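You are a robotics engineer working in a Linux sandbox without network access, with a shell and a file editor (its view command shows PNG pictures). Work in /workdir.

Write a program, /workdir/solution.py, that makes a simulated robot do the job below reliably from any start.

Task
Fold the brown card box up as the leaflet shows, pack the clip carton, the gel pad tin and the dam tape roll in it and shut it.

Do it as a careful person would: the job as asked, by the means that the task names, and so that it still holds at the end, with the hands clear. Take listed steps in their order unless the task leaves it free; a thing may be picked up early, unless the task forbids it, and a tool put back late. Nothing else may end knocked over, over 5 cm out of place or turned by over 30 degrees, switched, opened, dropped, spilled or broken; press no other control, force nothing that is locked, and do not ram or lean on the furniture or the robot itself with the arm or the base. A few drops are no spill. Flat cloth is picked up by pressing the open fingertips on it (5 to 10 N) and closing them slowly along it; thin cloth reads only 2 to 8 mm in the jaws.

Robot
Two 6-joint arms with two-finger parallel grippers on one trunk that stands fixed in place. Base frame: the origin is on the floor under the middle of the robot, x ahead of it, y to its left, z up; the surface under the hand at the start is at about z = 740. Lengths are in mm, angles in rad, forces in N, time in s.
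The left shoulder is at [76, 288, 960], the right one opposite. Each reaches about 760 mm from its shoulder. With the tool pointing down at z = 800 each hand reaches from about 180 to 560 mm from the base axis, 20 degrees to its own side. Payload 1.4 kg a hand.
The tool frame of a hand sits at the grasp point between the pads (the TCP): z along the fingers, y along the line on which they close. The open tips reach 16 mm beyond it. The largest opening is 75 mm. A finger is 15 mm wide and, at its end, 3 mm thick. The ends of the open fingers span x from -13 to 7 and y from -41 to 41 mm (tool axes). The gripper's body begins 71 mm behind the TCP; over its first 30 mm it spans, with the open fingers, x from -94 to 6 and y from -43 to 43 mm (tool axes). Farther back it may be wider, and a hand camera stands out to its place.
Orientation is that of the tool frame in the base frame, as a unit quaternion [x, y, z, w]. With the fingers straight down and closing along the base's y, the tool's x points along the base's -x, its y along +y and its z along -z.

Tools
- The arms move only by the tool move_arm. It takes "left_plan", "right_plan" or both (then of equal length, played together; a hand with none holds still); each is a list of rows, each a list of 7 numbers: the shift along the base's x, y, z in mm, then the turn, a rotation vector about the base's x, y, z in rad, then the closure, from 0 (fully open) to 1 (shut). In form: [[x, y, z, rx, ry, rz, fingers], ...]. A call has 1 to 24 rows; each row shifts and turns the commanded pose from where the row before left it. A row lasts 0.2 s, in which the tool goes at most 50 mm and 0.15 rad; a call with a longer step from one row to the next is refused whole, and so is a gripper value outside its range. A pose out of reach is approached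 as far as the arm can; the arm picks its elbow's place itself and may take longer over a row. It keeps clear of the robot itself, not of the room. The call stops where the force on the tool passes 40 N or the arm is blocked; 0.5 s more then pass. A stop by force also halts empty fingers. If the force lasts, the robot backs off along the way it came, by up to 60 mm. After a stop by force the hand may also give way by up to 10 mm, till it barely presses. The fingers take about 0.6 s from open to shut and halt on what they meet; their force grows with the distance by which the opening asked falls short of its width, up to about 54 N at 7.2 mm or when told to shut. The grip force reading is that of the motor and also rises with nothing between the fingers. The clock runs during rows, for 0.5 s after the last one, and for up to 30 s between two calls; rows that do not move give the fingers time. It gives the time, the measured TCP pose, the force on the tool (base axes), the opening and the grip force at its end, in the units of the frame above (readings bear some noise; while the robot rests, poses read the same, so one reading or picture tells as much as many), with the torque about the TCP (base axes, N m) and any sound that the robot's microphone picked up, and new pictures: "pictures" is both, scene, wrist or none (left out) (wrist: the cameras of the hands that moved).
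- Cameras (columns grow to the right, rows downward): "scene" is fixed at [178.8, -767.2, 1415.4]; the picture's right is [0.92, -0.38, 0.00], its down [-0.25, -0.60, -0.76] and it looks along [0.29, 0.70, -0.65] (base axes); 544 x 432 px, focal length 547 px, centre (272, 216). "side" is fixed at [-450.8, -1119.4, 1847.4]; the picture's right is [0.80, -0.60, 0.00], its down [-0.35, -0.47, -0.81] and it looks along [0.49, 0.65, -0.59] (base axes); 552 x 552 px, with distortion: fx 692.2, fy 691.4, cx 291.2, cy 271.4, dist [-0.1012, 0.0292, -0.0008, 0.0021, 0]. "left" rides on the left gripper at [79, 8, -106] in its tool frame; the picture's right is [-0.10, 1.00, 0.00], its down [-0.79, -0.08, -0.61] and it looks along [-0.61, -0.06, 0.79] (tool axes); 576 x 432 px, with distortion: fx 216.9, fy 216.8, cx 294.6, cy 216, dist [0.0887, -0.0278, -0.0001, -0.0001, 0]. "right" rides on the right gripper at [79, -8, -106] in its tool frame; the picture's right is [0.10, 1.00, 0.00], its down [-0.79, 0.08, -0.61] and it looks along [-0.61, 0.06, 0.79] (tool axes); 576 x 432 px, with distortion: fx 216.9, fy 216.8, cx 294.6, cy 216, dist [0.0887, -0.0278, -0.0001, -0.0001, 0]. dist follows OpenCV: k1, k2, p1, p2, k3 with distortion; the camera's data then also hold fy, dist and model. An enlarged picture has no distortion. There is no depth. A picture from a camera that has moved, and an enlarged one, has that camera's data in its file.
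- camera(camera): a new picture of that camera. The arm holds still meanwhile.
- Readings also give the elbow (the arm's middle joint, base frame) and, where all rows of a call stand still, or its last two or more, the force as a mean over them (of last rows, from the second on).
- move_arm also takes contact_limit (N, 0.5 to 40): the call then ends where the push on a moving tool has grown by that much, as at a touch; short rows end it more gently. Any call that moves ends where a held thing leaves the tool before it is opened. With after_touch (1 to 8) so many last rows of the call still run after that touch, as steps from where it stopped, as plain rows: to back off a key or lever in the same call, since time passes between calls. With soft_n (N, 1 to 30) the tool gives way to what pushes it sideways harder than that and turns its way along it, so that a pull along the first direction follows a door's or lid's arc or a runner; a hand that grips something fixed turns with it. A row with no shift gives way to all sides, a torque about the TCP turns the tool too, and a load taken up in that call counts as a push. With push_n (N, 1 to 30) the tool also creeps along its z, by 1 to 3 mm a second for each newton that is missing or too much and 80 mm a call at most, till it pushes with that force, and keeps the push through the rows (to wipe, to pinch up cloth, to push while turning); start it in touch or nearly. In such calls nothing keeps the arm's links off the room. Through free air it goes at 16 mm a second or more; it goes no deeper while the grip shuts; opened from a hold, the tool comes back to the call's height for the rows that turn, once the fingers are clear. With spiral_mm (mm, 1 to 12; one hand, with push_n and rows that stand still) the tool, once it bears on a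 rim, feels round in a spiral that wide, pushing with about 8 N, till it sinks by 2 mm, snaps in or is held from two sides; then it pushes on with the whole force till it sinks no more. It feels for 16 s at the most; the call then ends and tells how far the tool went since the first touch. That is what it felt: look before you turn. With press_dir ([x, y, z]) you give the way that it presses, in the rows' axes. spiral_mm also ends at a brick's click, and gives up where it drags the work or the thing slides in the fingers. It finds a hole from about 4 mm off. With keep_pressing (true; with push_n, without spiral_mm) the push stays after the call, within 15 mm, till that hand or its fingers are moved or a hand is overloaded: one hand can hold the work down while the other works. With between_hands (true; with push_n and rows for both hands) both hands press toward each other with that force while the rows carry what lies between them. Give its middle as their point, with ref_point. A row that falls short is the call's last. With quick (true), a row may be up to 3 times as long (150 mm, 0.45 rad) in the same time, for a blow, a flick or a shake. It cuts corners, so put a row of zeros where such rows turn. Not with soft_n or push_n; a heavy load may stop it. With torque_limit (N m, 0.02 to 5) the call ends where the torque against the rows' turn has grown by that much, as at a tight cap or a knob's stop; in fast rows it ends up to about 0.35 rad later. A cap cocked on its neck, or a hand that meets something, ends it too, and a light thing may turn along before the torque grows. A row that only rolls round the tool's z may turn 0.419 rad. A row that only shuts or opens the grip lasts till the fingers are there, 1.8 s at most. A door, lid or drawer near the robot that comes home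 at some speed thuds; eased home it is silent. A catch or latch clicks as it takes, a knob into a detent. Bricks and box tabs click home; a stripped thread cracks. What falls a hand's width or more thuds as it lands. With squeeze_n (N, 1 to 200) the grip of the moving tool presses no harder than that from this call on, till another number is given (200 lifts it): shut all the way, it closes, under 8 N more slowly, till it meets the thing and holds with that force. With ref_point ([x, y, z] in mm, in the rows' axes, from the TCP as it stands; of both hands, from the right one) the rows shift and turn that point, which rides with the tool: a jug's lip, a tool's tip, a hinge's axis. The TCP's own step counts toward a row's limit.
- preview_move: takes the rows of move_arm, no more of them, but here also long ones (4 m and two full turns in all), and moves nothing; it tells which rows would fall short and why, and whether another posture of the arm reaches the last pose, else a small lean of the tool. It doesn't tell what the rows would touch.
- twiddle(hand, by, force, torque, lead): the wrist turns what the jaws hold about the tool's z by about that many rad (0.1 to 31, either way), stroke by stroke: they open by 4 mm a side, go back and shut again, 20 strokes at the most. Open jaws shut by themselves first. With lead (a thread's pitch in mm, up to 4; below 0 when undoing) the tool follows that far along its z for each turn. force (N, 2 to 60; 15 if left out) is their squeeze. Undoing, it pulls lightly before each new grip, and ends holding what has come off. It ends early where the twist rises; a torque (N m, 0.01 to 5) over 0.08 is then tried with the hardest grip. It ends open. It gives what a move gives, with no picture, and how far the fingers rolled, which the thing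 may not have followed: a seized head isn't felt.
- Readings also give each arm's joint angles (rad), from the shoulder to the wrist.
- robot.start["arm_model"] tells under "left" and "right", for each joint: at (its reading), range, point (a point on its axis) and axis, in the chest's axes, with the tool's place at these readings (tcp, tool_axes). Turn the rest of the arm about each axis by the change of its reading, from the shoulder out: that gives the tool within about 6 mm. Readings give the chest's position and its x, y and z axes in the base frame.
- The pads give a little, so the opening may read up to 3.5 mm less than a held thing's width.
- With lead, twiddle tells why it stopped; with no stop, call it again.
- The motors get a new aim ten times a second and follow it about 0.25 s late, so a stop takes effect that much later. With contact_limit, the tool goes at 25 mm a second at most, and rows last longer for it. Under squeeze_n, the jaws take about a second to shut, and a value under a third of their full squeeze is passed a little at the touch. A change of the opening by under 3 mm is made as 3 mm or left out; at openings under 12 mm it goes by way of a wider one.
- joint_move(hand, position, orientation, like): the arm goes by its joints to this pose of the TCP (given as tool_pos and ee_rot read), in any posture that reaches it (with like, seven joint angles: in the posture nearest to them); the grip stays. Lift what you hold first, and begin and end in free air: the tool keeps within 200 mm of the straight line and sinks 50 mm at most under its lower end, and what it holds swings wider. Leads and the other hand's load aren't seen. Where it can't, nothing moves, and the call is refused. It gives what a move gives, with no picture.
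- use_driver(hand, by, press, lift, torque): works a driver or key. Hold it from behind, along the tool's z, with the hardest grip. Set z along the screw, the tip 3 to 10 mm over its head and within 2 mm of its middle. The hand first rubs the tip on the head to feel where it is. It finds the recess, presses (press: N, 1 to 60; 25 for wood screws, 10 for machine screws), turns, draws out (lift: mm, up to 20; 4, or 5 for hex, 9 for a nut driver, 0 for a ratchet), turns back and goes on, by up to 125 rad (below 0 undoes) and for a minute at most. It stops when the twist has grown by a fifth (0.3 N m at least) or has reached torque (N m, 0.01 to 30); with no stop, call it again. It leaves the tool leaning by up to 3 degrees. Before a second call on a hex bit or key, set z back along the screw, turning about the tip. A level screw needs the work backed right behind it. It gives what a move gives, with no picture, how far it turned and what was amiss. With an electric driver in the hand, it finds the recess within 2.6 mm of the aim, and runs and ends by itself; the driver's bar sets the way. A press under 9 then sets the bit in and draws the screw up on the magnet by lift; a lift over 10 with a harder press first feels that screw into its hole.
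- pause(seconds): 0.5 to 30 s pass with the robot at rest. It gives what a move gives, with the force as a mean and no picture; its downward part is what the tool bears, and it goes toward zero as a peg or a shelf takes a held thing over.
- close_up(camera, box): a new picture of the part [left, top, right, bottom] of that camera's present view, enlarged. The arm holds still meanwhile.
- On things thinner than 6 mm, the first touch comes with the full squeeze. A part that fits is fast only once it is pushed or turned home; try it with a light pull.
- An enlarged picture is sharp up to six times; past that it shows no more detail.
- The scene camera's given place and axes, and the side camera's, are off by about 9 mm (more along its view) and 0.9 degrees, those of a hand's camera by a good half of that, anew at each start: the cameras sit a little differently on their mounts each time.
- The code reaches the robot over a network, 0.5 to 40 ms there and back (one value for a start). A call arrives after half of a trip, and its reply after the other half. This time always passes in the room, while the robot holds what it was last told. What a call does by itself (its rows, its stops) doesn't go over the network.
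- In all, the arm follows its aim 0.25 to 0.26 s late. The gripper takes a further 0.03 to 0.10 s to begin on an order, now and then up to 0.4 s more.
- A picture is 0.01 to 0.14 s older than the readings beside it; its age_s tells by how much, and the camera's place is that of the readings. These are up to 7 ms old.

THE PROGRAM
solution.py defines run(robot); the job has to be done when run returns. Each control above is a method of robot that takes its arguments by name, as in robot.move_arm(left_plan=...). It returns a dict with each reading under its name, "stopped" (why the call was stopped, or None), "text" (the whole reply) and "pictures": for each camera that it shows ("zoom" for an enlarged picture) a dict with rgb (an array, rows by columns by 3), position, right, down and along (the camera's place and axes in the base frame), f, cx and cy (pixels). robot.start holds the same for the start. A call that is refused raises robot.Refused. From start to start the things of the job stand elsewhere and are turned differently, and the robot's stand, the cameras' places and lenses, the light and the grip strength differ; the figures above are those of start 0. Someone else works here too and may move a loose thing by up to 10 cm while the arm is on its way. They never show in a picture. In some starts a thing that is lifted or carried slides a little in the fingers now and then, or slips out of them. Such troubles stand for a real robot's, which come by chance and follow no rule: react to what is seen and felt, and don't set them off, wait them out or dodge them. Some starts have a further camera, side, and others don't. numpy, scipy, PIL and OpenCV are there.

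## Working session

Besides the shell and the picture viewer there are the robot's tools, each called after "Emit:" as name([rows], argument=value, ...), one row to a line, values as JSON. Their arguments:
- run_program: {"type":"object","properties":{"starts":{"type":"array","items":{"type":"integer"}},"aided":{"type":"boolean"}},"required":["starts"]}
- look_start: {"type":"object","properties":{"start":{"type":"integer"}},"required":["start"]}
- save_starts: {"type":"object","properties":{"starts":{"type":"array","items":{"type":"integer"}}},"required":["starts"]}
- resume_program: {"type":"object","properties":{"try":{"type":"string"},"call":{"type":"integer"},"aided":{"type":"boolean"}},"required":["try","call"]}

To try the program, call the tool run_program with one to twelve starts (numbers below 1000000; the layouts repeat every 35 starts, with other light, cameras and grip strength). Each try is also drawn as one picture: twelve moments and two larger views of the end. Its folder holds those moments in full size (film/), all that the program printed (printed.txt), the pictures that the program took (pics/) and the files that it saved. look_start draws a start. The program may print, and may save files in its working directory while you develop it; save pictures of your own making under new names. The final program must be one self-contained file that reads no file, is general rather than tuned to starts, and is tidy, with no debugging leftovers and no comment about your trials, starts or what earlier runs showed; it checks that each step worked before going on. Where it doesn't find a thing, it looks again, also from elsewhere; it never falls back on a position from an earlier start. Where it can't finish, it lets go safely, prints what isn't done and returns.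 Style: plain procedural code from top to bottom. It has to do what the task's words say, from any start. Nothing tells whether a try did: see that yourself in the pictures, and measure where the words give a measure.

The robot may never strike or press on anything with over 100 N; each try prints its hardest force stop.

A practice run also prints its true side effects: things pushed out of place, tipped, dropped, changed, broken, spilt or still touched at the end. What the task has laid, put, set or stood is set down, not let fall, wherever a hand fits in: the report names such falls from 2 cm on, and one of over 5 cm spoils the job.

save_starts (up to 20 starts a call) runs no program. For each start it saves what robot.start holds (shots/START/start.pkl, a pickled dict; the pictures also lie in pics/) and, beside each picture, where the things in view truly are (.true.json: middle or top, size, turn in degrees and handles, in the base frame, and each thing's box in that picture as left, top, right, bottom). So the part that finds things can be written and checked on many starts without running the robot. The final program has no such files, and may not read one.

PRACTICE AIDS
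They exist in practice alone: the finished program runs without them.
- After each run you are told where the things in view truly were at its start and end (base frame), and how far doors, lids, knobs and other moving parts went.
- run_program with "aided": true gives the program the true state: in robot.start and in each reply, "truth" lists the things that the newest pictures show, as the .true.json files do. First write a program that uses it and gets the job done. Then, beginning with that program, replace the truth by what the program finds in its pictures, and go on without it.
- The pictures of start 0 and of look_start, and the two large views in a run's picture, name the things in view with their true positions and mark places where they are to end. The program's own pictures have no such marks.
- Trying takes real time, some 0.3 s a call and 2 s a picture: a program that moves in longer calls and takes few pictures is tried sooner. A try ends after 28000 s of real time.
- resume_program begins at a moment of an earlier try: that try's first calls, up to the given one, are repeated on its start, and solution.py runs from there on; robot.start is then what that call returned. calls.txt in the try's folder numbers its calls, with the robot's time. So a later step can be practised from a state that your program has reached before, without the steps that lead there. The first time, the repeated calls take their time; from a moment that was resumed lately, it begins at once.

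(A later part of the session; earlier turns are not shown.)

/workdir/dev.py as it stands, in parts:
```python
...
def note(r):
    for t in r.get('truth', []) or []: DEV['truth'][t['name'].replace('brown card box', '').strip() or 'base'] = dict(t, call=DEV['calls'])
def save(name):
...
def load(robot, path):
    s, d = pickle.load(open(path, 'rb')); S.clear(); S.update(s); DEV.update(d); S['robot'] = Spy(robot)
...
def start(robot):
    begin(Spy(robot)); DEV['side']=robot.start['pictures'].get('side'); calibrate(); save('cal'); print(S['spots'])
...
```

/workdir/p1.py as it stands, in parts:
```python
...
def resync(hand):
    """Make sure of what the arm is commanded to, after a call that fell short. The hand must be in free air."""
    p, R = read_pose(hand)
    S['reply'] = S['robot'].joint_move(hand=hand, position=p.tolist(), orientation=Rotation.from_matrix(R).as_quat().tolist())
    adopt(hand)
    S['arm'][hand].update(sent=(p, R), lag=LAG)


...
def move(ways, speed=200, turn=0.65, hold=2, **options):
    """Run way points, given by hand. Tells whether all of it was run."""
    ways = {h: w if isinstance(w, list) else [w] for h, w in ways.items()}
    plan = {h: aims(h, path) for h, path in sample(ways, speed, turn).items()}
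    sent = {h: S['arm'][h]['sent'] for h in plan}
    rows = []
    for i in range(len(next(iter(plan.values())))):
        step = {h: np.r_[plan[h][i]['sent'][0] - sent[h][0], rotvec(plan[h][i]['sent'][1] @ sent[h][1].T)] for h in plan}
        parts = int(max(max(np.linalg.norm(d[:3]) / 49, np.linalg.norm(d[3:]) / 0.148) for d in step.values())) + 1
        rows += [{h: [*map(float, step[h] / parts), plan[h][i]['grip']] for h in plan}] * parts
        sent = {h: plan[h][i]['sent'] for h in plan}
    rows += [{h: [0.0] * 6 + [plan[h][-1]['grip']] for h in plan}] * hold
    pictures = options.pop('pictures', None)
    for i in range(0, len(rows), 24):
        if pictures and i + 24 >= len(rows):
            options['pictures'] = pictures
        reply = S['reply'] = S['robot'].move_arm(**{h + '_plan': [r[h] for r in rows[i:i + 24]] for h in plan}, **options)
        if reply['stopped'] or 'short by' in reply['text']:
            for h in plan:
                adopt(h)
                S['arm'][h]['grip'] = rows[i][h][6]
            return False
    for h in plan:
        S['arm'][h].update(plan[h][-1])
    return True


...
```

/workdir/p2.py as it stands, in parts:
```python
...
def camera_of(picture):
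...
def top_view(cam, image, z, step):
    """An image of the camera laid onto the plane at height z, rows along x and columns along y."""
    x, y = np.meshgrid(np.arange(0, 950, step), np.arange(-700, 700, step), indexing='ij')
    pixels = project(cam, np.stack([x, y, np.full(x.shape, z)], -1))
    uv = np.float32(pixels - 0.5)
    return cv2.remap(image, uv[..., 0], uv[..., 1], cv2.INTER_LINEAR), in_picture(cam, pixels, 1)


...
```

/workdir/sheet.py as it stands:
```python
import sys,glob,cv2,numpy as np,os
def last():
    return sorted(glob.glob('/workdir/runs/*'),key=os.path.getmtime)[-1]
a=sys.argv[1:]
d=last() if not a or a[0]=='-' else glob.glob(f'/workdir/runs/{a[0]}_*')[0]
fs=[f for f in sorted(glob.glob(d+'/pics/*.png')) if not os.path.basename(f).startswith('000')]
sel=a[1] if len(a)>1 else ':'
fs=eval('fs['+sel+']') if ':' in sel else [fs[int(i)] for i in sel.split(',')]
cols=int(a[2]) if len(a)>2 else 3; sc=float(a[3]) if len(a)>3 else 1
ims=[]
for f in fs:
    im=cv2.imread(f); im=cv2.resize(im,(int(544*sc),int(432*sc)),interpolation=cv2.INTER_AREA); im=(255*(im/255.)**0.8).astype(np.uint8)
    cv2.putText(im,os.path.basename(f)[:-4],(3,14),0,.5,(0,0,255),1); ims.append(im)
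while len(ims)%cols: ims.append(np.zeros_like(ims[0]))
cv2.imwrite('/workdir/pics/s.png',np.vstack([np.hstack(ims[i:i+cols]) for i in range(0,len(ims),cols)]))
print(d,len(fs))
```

```bash
cd /workdir; cat runs/062_start12/printed.txt | cut -c1-220 | head -24; python sheet.py 062 1: 3 0.8
```

```text
   hold | r at [-100.5   85.8   47.9] err [-0.5 -1.2 -1.1] F [ 0.5 -0.9 11.2] w 0.0 gap 267
  T  [374.0, -30.0, 741.0] 0.0 0 
   up | l at [ -5.2  65.5 106.2] err [-1.1 -0.5 -1. ] F [ 2.   5.5 -2.9] w 71.0 | r at [-100.5   85.8   47.8] err [-0.5 -1.2 -1.2] F [ 0.2 -1.1 11. ] w 0.0 gap 109
  T  [374.0, -30.0, 742.0] 0.0 0 bw=90.5 lid=6.0 lf=67.2 rbe=90.0
   (20, 2.5) | l at [-16.2  67.4 101.4] err [ 1.7  1.4 -3.1] F [3.8 1.6 3.5] w 71.0 | r at [-100.6   85.8   47.8] err [-0.6 -1.2 -1.2] F [ 0.4 -1.6 10.8] w 0.0 gap 98
  T  [374.0, -30.0, 742.0] 0.0 0 lid=17.1
   (34, np.float64(2.6)) | l at [-28.4  67.   93.3] err [ 2.4  1.  -5.2] F [ 2.3 -0.6 -2.2] w 71.0 | r at [-100.6   85.9   47.8] err [-0.6 -1.1 -1.2] F [-0.2 -0.5 10.7] w 0.0 gap 87
  T  [374.0, -30.0, 742.0] 0.0 0 lid=32.7
   (48, np.float64(2.4)) | l at [-39.2  67.5  86.3] err [ 2.6  1.5 -3.3] F [ 1.7 -1.1 -2.1] w 71.0 | r at [-100.6   85.7   47.8] err [-0.6 -1.3 -1.2] F [-0.4 -1.4 10.3] w 0.0 gap 80
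  T  [374.0, -30.0, 742.0] 0.0 0 lid=46.9
   (59, np.float64(2.2)) | l at [-45.7  67.6  79.3] err [ 3.   1.6 -1.6] F [ 3.8 -5.   2.2] w 68.0 | r at [-100.6   85.7   47.8] err [-0.6 -1.3 -1.2] F [ 0.1 -0.6 11.2] w 0.0 gap 76
  T  [374.0, -30.0, 741.0] 0.0 0 lid=56.9
CHECKPOINT lid call 400 t 758.2
   front | l at [-46.1  67.6  79.3] err [ 2.6  1.6 -1.5] F [ 2.7 -6.6  2.6] w 68.0 | r at [-138.2   55.1  104. ] err [-2.3  1.1 -2.6] F [-1.4  1.2  2.3] w 0.0 gap 118
  T  [374.0, -31.0, 741.0] 0.0 0 
   67 | l at [-46.2  67.7  79.3] err [ 2.5  1.7 -1.5] F [ 3.9 -6.   2. ] w 68.0 | r at [-133.7   54.9   99.1] err [-2.7  0.9 -1.1] F [-2.   0.7  3.3] w 0.0 gap 113
  T  [374.0, -31.0, 741.0] 0.0 0 lf=70.4
   82 | l at [-46.2  67.7  79. ] err [ 2.5  1.7 -1.8] F [ 3.8 -4.7  3. ] w 68.0 | r at [-128.7   55.    95.4] err [-1.7  1.  -0.1] F [-1.9  1.7  1.8] w 0.0 gap 107
  T  [374.0, -31.0, 741.0] 0.0 0 lf=81.6
   97 | l at [-46.3  67.6  78.9] err [ 2.4  1.6 -2. ] F [ 3.3 -3.8  2.5] w 67.8 | r at [-123.    55.1   91. ] err [-1.   1.1 -0.9] F [-3.3 -0.1  2.8] w 0.0 gap 100
  T  [374.0, -31.0, 741.0] 0.0 0 lf=95.4
   112 | l at [-47.4  67.4  78.8] err [ 1.3  1.4 -2.1] F [ 5.  -3.9  3.1] w 67.8 | r at [-116.2   56.3   89.8] err [-0.1  2.3  0. ] F [-4.4  0.1  3.5] w 0.0 gap 92
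  T  [374.0, -31.0, 741.0] 0.0 0 lid=58.2 lf=110.0
  T  [374.0, -31.0, 741.0] 0.0 0 
/workdir/runs/062_start12 7
```

View /workdir/pics/s.png

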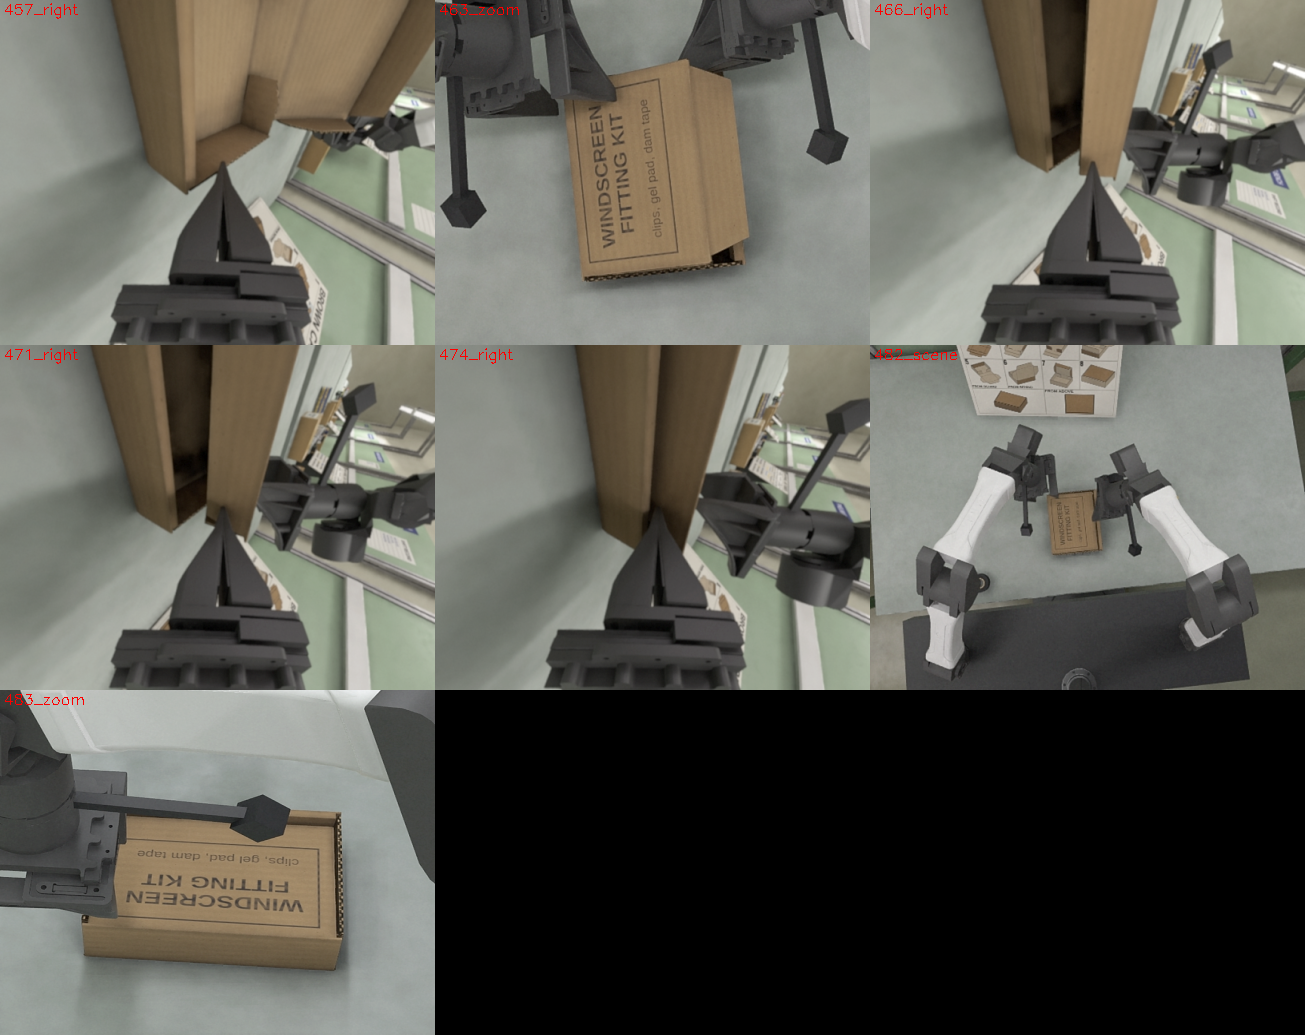

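```bash
cd /workdir; cat > an5.py <<'E'
import pickle,numpy as np,sys,json,glob,cv2
G={}; exec(''.join(open(f).read() for f in ('p1.py','p2.py')),G); globals().update(G)
np.set_printoptions(precision=0,suppress=True,linewidth=200)
ims=[]
for n in range(23):
    st=pickle.load(open(f'shots/{n}/start.pkl','rb')); c=camera_of(st['pictures']['scene']); T={}
    for f in glob.glob(f'shots/{n}/pics/*.true.json'):
        d=json.load(open(f)); d=d if isinstance(d,list) else d.get('things',d)
        for t in d: T[t['name']]=t
    g=lambda k:(T[k]['centre'][:2],T[k].get('yaw')) if k in T else None
    print(n,c['position'],round(c['focal'][0]),'side' in st['pictures'],g('brown card box'),g('clip carton'),g('gel pad tin'),g('dam tape roll'),[k for k in T if 'card box' not in k and k not in('clip carton','gel pad tin','dam tape roll')])
    im,seen=top_view(c,c['rgb'],740,4); im=(im*seen[...,None]).astype(np.uint8)[::-1,::-1,::-1].copy()
    for x in (200,300): cv2.line(im,(0,237-x//4),(349,237-x//4),(0,0,255),1)
    cv2.putText(im,str(n),(3,14),0,.5,(0,255,255),1); ims.append(im[30:225])
ims.append(ims[0]*0)
cv2.imwrite('pics/s.png',np.vstack([np.hstack(ims[i:i+4]) for i in range(0,24,4)]))
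E
python an5.py
```

```text
0 [ 179. -767. 1415.] 547 True ([493.0, -165.0], -3.0) ([290.0, 75.0], 175.0) ([468.0, -421.0], 92.0) ([348.0, 253.0], -4.0) []
1 [ 144.  167. 1781.] 488 True ([490.0, -55.0], 110.0) ([336.0, -298.0], 6.0) ([553.0, -365.0], -60.0) ([309.0, 32.0], 104.0) []
2 [ 466. -215. 1765.] 422 True ([410.0, 40.0], -60.0) ([284.0, -246.0], -103.0) ([396.0, -265.0], -176.0) ([381.0, 395.0], 132.0) []
3 [ 108.  -94. 1785.] 512 True ([315.0, 111.0], -98.0) ([367.0, -286.0], -19.0) ([457.0, -133.0], -148.0) ([415.0, 521.0], -67.0) []
4 [ 328. -224. 1791.] 498 True ([457.0, 44.0], -97.0) ([474.0, -180.0], 127.0) ([388.0, -222.0], 89.0) ([564.0, 239.0], 42.0) []
5 [ 302. -254. 1791.] 532 True ([402.0, 100.0], -120.0) ([648.0, -156.0], -27.0) ([537.0, -195.0], -24.0) ([524.0, 415.0], -78.0) []
6 [ 403. -329. 1766.] 405 True ([500.0, -35.0], -135.0) ([419.0, -306.0], 60.0) ([429.0, -201.0], -110.0) ([456.0, 244.0], -59.0) []
7 [ 350.  -96. 1731.] 465 True ([429.0, 87.0], -108.0) ([501.0, -139.0], 42.0) ([424.0, -242.0], -121.0) ([474.0, 362.0], 108.0) []
8 [ 327. -108. 1700.] 416 True ([404.0, 41.0], -71.0) ([456.0, -155.0], -144.0) ([574.0, -188.0], -108.0) ([463.0, 340.0], 59.0) []
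9 [ 340.  123. 1780.] 323 True ([475.0, -27.0], -26.0) ([362.0, -280.0], -78.0) ([541.0, -247.0], -145.0) ([461.0, 353.0], -136.0) []
10 [ 130. -312. 2041.] 594 True ([294.0, 112.0], -95.0) ([276.0, -170.0], 13.0) ([395.0, -113.0], -55.0) ([415.0, 322.0], -111.0) []
11 [ 344.  -29. 1812.] 515 True ([423.0, 109.0], 142.0) ([511.0, -243.0], -114.0) ([402.0, -232.0], -41.0) ([304.0, 317.0], 80.0) []
12 [ 285.  -50. 1783.] 441 True ([316.0, -39.0], -86.0) ([433.0, -305.0], 31.0) ([323.0, -341.0], -97.0) ([405.0, 160.0], -166.0) []
13 [ 277.  -99. 1755.] 372 True ([456.0, 141.0], 84.0) ([330.0, -236.0], 161.0) ([520.0, -215.0], -19.0) ([468.0, 349.0], -128.0) []
14 [ 382.   27. 1887.] 403 True ([460.0, 130.0], -118.0) ([472.0, -173.0], -13.0) ([486.0, -73.0], -130.0) ([595.0, 521.0], 22.0) []
15 [  -7.    8. 1770.] 504 True ([396.0, 35.0], -13.0) ([259.0, -199.0], -35.0) ([375.0, -267.0], 139.0) ([257.0, 340.0], -87.0) []
16 [ 206.  -13. 1795.] 386 True ([349.0, 143.0], 40.0) ([301.0, -193.0], -133.0) ([235.0, -85.0], 164.0) ([433.0, 307.0], 164.0) []
17 [ 360. -140. 1764.] 455 True ([334.0, 4.0], -71.0) ([494.0, -256.0], -28.0) ([508.0, -153.0], -114.0) ([376.0, 270.0], 173.0) []
18 [ 277. -412. 1711.] 492 True ([344.0, -63.0], -92.0) ([225.0, -287.0], 121.0) ([321.0, -286.0], -89.0) ([230.0, 146.0], -112.0) []
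19 [ 501.  -38. 1800.] 391 True ([461.0, 2.0], -178.0) ([331.0, -407.0], 138.0) ([306.0, -292.0], 158.0) ([437.0, 249.0], -169.0) []
20 [ 291.  114. 1770.] 594 True ([537.0, -155.0], 106.0) ([305.0, -404.0], 161.0) ([504.0, -468.0], -153.0) ([602.0, 73.0], 151.0) []
21 [ 355. -265. 1737.] 389 True ([439.0, -103.0], -85.0) ([464.0, -298.0], -149.0) ([451.0, -403.0], 82.0) ([440.0, 94.0], 75.0) []
22 [ -54.   70. 2068.] 594 True ([437.0, -28.0], -124.0) ([273.0, -229.0], 147.0) ([437.0, -264.0], 7.0) ([388.0, 196.0], -92.0) []
```

View /workdir/pics/s.png

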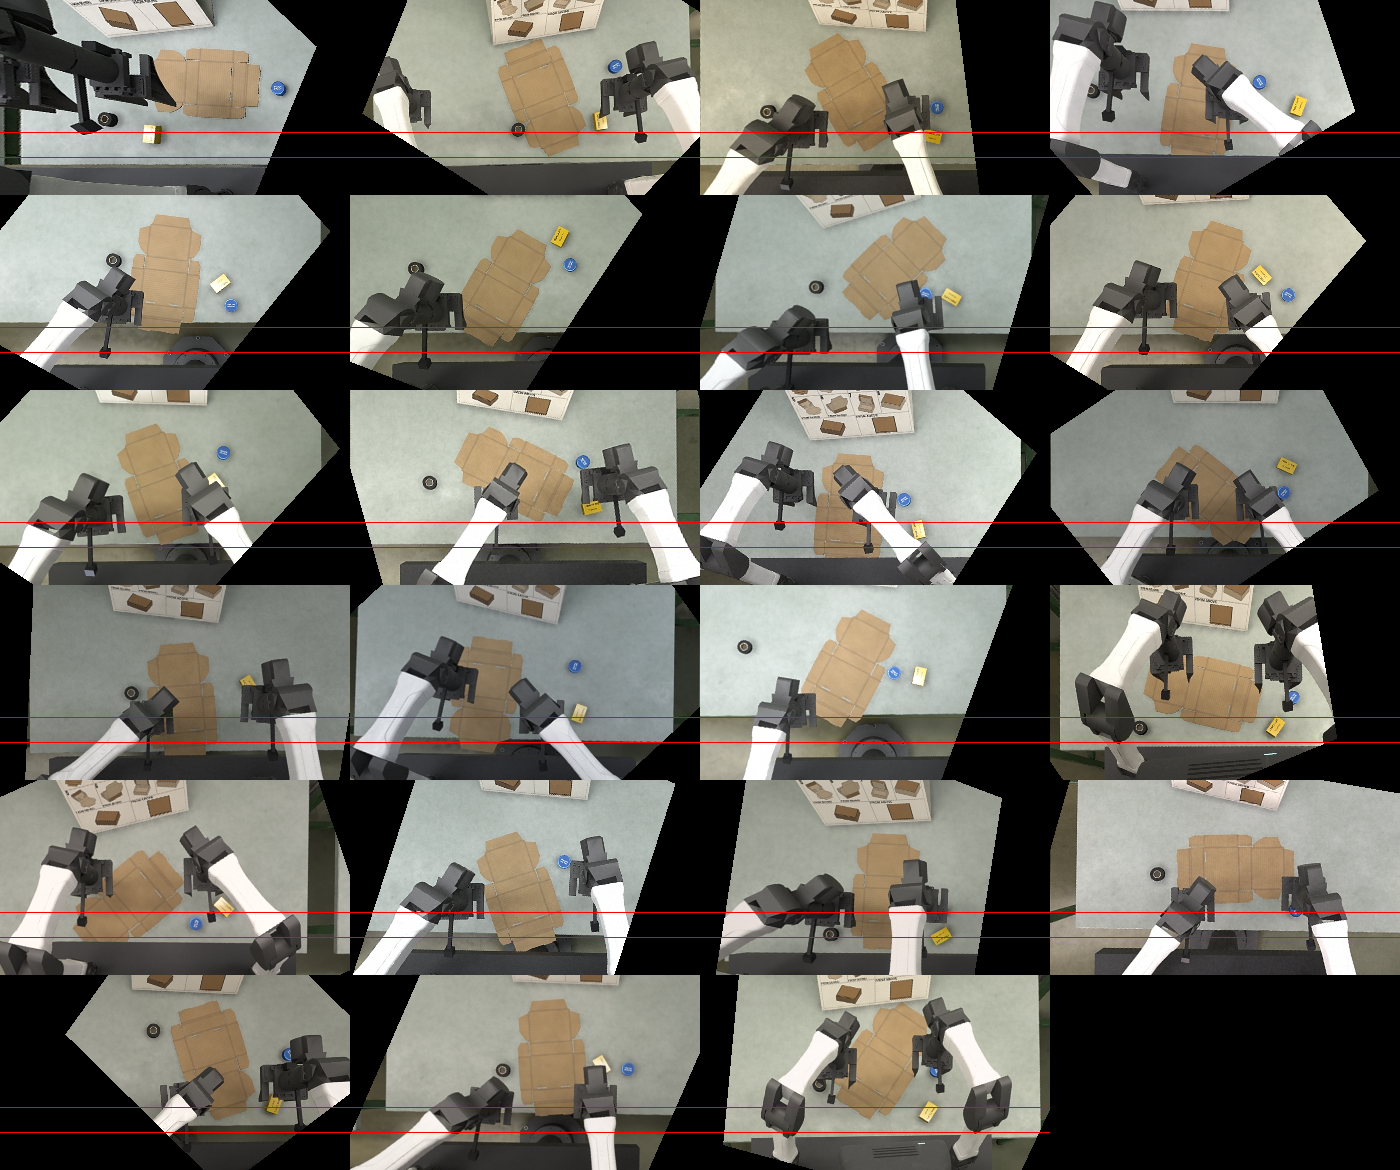

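```bash
cd /workdir; ls; wc -l p*.py dev.py dry.py; cat p1.py
```

```text
an1.py
an2.py
an3.py
an4.py
an5.py
cal.pkl
dev.py
dry.py
dv.py
e4.py
lib0.py
lib_box.py
lib_ik.py
lib_mv.py
mk.sh
old
p1.py
p2.py
p3.py
p4.py
p5.py
pics
runs
sheet.py
shots
solution.py
start0
t10.py
t11.py
t12.py
t13.py
t14.py
t15.py
t5.py
t6.py
t7.py
t8.py
t9.py
x1.py
x2.py
x3.py
x4.py
x5.py
  287 p1.py
  341 p2.py
  139 p3.py
  251 p4.py
  141 p5.py
   66 dev.py
   39 dry.py
 1264 total
import cv2
import numpy as np
from scipy.ndimage import map_coordinates
from scipy.optimize import least_squares
from scipy.spatial.transform import Rotation

HANDS = ('left', 'right')
SIDE = {'left': 1, 'right': -1}
OTHER = {'left': 'right', 'right': 'left'}
TABLE = 740.0
UP = np.array([0, 0, 1.0])
DOWN = np.diag([-1.0, 1, -1])
TIP = np.array([0, 0, 16.0])
S = {}  # what the program knows: readings, aims, calibration, the box and the things


class Trouble(Exception):
    """A step can't be done or didn't work."""


# ---------------------------------------------------------------- geometry

def vec(*v):
    return np.array(v, float)


def unit(v):
    return np.asarray(v, float) / np.linalg.norm(v)


def rot(v):
    return cv2.Rodrigues(np.asarray(v, float))[0]


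def about(axis, degrees):
    return rot(np.radians(degrees) * np.asarray(axis, float))


def rotvec(R):
    return Rotation.from_matrix(R).as_rotvec()


def wrap(degrees):
    return (degrees + 180) % 360 - 180


def heading(v):
    return np.degrees(np.arctan2(v[1], v[0]))


def frame(z, y):
    """Tool axes with the fingers along z, closing along y as nearly as can be."""
    z = unit(z)
    x = unit(np.cross(y, z))
    return np.column_stack([x, np.cross(z, x), z])


# ---------------------------------------------------------------- the arms' kinematics

FLANGE = np.array([[0, 0, 1.0], [0, 1, 0], [-1, 0, 0]])
LOW = vec(-2.6, -1.536, 0.035, -1.536, -1.536, -2.059)
HIGH = vec(2.6, 2.059, 3.054, 1.536, 1.536, 2.059)
WEIGHTS = vec(0, 14.4, 9.6, 4.5, 3.5, 7.4)  # N, of the link after each joint
FLEX = vec(0.6, 0.6, 1.1, 8, 14, 8) / 1000  # rad per N m that a joint gives way unseen by its reading


def forward(hand, q):
    """The TCP's place and axes for joint angles q, with a point and the axis of each joint."""
    R = rot([0, 0, q[0]])
    p = vec(60, 300 * SIDE[hand], 960)
    points, axes = [p], [UP]
    p = p + 20 * R[:, 0]
    for angle, link in ((q[1], [0, 0, 264]), (q[2] - np.pi / 2, [245, 0, 60]), (q[3], [74, 0, 0])):
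        points.append(p)
        axes.append(R[:, 1])
        R = R @ rot([0, angle, 0])
        p = p + R @ link
    R = R @ rot([0, 0, q[4]])
    points += [p, p]
    axes += [R[:, 2], R[:, 0]]
    R = R @ rot([q[5], 0, 0]) @ FLANGE
    return p + 166.3 * R[:, 2] + 44 * R[:, 0], R, np.array(points), np.array(axes)


def inverse(hand, p, R):
    """Joint angles for a pose of the TCP, or None beyond the arm's length."""
    wrist = p - 166.3 * R[:, 2] - 44 * R[:, 0] - [60, 300 * SIDE[hand], 960]
    swing = np.arctan2(wrist[1], wrist[0])
    M = rot([0, 0, -swing]) @ R @ FLANGE.T
    pitch = np.arctan2(-M[2, 0], M[0, 0])
    out = np.hypot(wrist[0], wrist[1]) - 20 - 74 * np.cos(pitch)
    up = wrist[2] + 74 * np.sin(pitch)
    span, upper, fore = np.hypot(out, up), 264, 252.24
    if not 30 < span < upper + fore - 0.5:
        return None
    a = np.arctan2(up, out) + np.arccos((upper ** 2 + span ** 2 - fore ** 2) / (2 * upper * span))
    b = np.arctan2(up - upper * np.sin(a), out - upper * np.cos(a)) - np.arctan2(60, 245)
    return vec(swing, np.pi / 2 - a, a - b, pitch + b, np.arcsin(np.clip(M[1, 0], -1, 1)), np.arctan2(-M[1, 2], M[1, 1]))


def torques(hand, q, force, at):
    """The joints' torques (N m) from the arm's weight, and those that press with a force at the tool's point `at`."""
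    p, R, points, axes = forward(hand, q)
    middles = np.vstack([points[0], (points[1:4] + points[2:5]) / 2, points[4] + 20 * R[:, 2], p + R @ [-30, 0, -100]])
    moments = np.cumsum((WEIGHTS[:, None] * middles)[::-1], 0)[::-1] - np.cumsum(WEIGHTS[::-1])[::-1, None] * points
    return (axes[:, 1] * moments[:, 0] - axes[:, 0] * moments[:, 1]) / 1000, np.cross(axes, p + R @ at - points) @ force / 1000


def mount(hand, cal):
    """The turn and the shift by which the arm's foot is off its given place."""
    foot, tilt = vec(60, 300 * SIDE[hand], 960), rot([cal[9], cal[10] - 0.013, 0])
    return tilt, foot + cal[6:9] - tilt @ foot


def joints_for(hand, p, R):
    """The joint readings at which the TCP truly has this pose."""
    tilt, shift = mount(hand, S['cal'][hand])
    q = inverse(hand, tilt.T @ (p - shift), tilt.T @ R)
    return None if q is None else q - S['cal'][hand][:6] - FLEX * torques(hand, q, np.zeros(3), TIP)[0]


def margin(hand, p, R):
    """How far (rad) a pose of the TCP keeps from the joints' ends and from the stretched arm."""
    q = joints_for(hand, p, R)
    return -1.0 if q is None else min((q - LOW).min(), (HIGH - q).min(), q[2] - 0.5)


def read_pose(hand, reply=None):
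    reply = reply or S['reply']
    return np.array(reply[hand + '_tool_pos'], float), Rotation.from_quat(reply[hand + '_ee_rot']).as_matrix()


def read_joints(hand, reply=None):
    a, s = (reply or S['reply'])[hand + '_joint angles'], SIDE[hand]
    q = inverse(hand, *read_pose(hand, reply))
    return vec(-s * a[0], a[1], a[3], a[4], s * (a[5] - np.pi / 2), -s * a[6]) if q is None else q


def true_pose(hand, q=None, cal=None, force=np.zeros(3), at=TIP):
    """Where the TCP truly is at the joint readings q."""
    cal = S['cal'][hand] if cal is None else cal
    q = (read_joints(hand) if q is None else q) + cal[:6]
    weight, press = torques(hand, q, force, at)
    (p, R), (tilt, shift) = forward(hand, q + FLEX * (weight - press / 2))[:2], mount(hand, cal)
    return tilt @ p + shift, tilt @ R


def place_of(hand, at=TIP):
    p, R = true_pose(hand, force=S['arm'][hand]['force'], at=S['arm'][hand]['at'])
    return p + R @ at


# ---------------------------------------------------------------- motion

STIFF = vec(80, 80, 80, 10, 10, 10)  # N m per rad
LAG = np.array([[-5, -17, -19, -15, -13, -10], [6, 19, 13, 13, 14, 12]]) / 1000  # rad by which each joint trails, either way


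def way(p=None, R=None, grip=None, force=None, at=None, seconds=0):
    """A way point: the tool's point `at` goes to p and presses with `force`; what is left out stays."""
    return dict(p=p, R=R, grip=grip, force=force, at=at, seconds=seconds)


def adopt(hand):
    """Take the arm's present pose as its aim."""
    arm = S['arm'][hand]
    arm['sent'] = read_pose(hand)
    arm['p'], arm['R'] = true_pose(hand)
    arm['force'], arm['sense'] = np.zeros(3), np.zeros(6)


def resync(hand):
    """Make sure of what the arm is commanded to, after a call that fell short. The hand must be in free air."""
    p, R = read_pose(hand)
    S['reply'] = S['robot'].joint_move(hand=hand, position=p.tolist(), orientation=Rotation.from_matrix(R).as_quat().tolist())
    adopt(hand)
    S['arm'][hand].update(sent=(p, R), lag=LAG)


def sample(ways, speed, turn):
    """Cut way points into states 0.2 s apart, as many for each hand."""
    now = {h: {k: S['arm'][h][k] for k in ('p', 'R', 'grip', 'force', 'at')} for h in ways}
    path = {h: [] for h in ways}
    for i in range(max(map(len, ways.values()))):
        legs, seconds = {}, 0.2
        for h in ways:
            w = ways[h][i] if i < len(ways[h]) else way()
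            a = now[h]
            b = {k: a[k] if w[k] is None else np.asarray(w[k], float) for k in ('R', 'grip', 'force', 'at')}
            first = a['p'] + a['R'] @ b['at']
            last = first if w['p'] is None else np.asarray(w['p'], float)
            b['p'] = last - b['R'] @ b['at']
            twist = rotvec(b['R'] @ a['R'].T)
            seconds = max(seconds, w['seconds'], np.linalg.norm(last - first) / speed, np.linalg.norm(b['p'] - a['p']) / 200,
                          np.linalg.norm(twist) / turn, np.linalg.norm(b['force'] - a['force']) / 30)
            legs[h], now[h] = (a, b, first, last, twist), b
        count = int(np.ceil(seconds * 5 - 1e-6))
        for h, (a, b, first, last, twist) in legs.items():
            for u in np.arange(1, count + 1) / count:
                R = rot(twist * u) @ a['R']
                path[h].append(dict(p=first + (last - first) * u - R @ b['at'], R=R, at=b['at'],
                                    grip=float(a['grip'] + (b['grip'] - a['grip']) * u),
                                    force=a['force'] + (b['force'] - a['force']) * u))
    return path


def friction(hand, q):
    """By what factor each joint's friction exceeds its usual value: the shoulder's grows with its load."""
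    return vec(1, 0.28 + abs(torques(hand, q, np.zeros(3), TIP)[0][1]) / 10, 1, 1, 1, 1)


def aims(hand, path):
    """Poses to command so that the soft arm follows the path: friction and the wanted force are fed forward."""
    arm = S['arm'][hand]
    before, sense, lag, out = joints_for(hand, arm['p'], arm['R']), arm['sense'], arm['lag'], []
    for state in path:
        q = joints_for(hand, state['p'], state['R'])
        if q is None or (q < LOW).any() or (q > HIGH).any():
            raise Trouble(f'the {hand} hand does not reach {np.round(state["p"])}')
        step, before = q - (q if before is None else before), q
        sense, lag = np.clip(sense + step / 0.002, -1, 1), LAG + (lag - LAG) * np.exp(-np.abs(step) / 0.25)
        press = torques(hand, q, state['force'], state['at'])[1]
        aim = np.clip(q + (lag[0] + (lag[1] - lag[0]) * (sense + 1) / 2) * friction(hand, q) + press * (FLEX / 2 + 1 / STIFF), LOW, HIGH)
        out.append(dict(state, sense=sense, lag=lag, sent=forward(hand, aim)[:2]))
    return out


def move(ways, speed=200, turn=0.65, hold=2, **options):
    """Run way points, given by hand. Tells whether all of it was run."""
    ways = {h: w if isinstance(w, list) else [w] for h, w in ways.items()}
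    plan = {h: aims(h, path) for h, path in sample(ways, speed, turn).items()}
    sent = {h: S['arm'][h]['sent'] for h in plan}
    rows = []
    for i in range(len(next(iter(plan.values())))):
        step = {h: np.r_[plan[h][i]['sent'][0] - sent[h][0], rotvec(plan[h][i]['sent'][1] @ sent[h][1].T)] for h in plan}
        parts = int(max(max(np.linalg.norm(d[:3]) / 49, np.linalg.norm(d[3:]) / 0.148) for d in step.values())) + 1
        rows += [{h: [*map(float, step[h] / parts), plan[h][i]['grip']] for h in plan}] * parts
        sent = {h: plan[h][i]['sent'] for h in plan}
    rows += [{h: [0.0] * 6 + [plan[h][-1]['grip']] for h in plan}] * hold
    pictures = options.pop('pictures', None)
    for i in range(0, len(rows), 24):
        if pictures and i + 24 >= len(rows):
            options['pictures'] = pictures
        reply = S['reply'] = S['robot'].move_arm(**{h + '_plan': [r[h] for r in rows[i:i + 24]] for h in plan}, **options)
        if reply['stopped'] or 'short by' in reply['text']:
            for h in plan:
                adopt(h)
                S['arm'][h]['grip'] = rows[i][h][6]
            return False
    for h in plan:
        S['arm'][h].update(plan[h][-1])
    return True


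def settle(*hands, within=1.0):
    """Bring hands that touch nothing nearer to their aims, learning how far each joint trails here."""
    for _ in range(4):
        off = [h for h in hands if np.linalg.norm(place_of(h) - S['arm'][h]['p'] - S['arm'][h]['R'] @ TIP) > within]
        for h in hands:
            arm, q = S['arm'][h], read_joints(h)
            trail, miss = (inverse(h, *arm['sent']) - q) / friction(h, q), joints_for(h, arm['p'], arm['R']) - q
            arm['lag'] = np.where([arm['sense'] < -0.9, arm['sense'] > 0.9], np.clip(trail, LAG - 0.015, LAG + 0.015), arm['lag'])
            if h in off:
                arm['sense'] = np.where(np.abs(miss) > vec(1, 1, 1, 2, 2, 8) / 1000, np.sign(miss), arm['sense'])
        if not off:
            break
        move({h: way() for h in off})


def insist(hand, most=12, within=1.5, rounds=4):
    """Press the harder towards the aim the more the hand falls short of it. Gives what is still missing."""
    arm = S['arm'][hand]
    for i in range(rounds + 1):
        miss = arm['p'] + arm['R'] @ arm['at'] - place_of(hand, arm['at'])
        if np.linalg.norm(miss) < within or i == rounds:
            return miss
        force = arm['force'] + 0.3 * miss
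        move({hand: way(force=force * min(1, most / np.linalg.norm(force)))})


def begin(robot):
    S.clear()
    S.update(robot=robot, reply=robot.start, cal={h: np.zeros(17) for h in HANDS}, views=[], spots=[], tips={h: [] for h in HANDS})
    S['arm'] = {h: dict(grip=0.0, at=TIP, lag=LAG) for h in HANDS}
    for h in HANDS:
        adopt(h)
```

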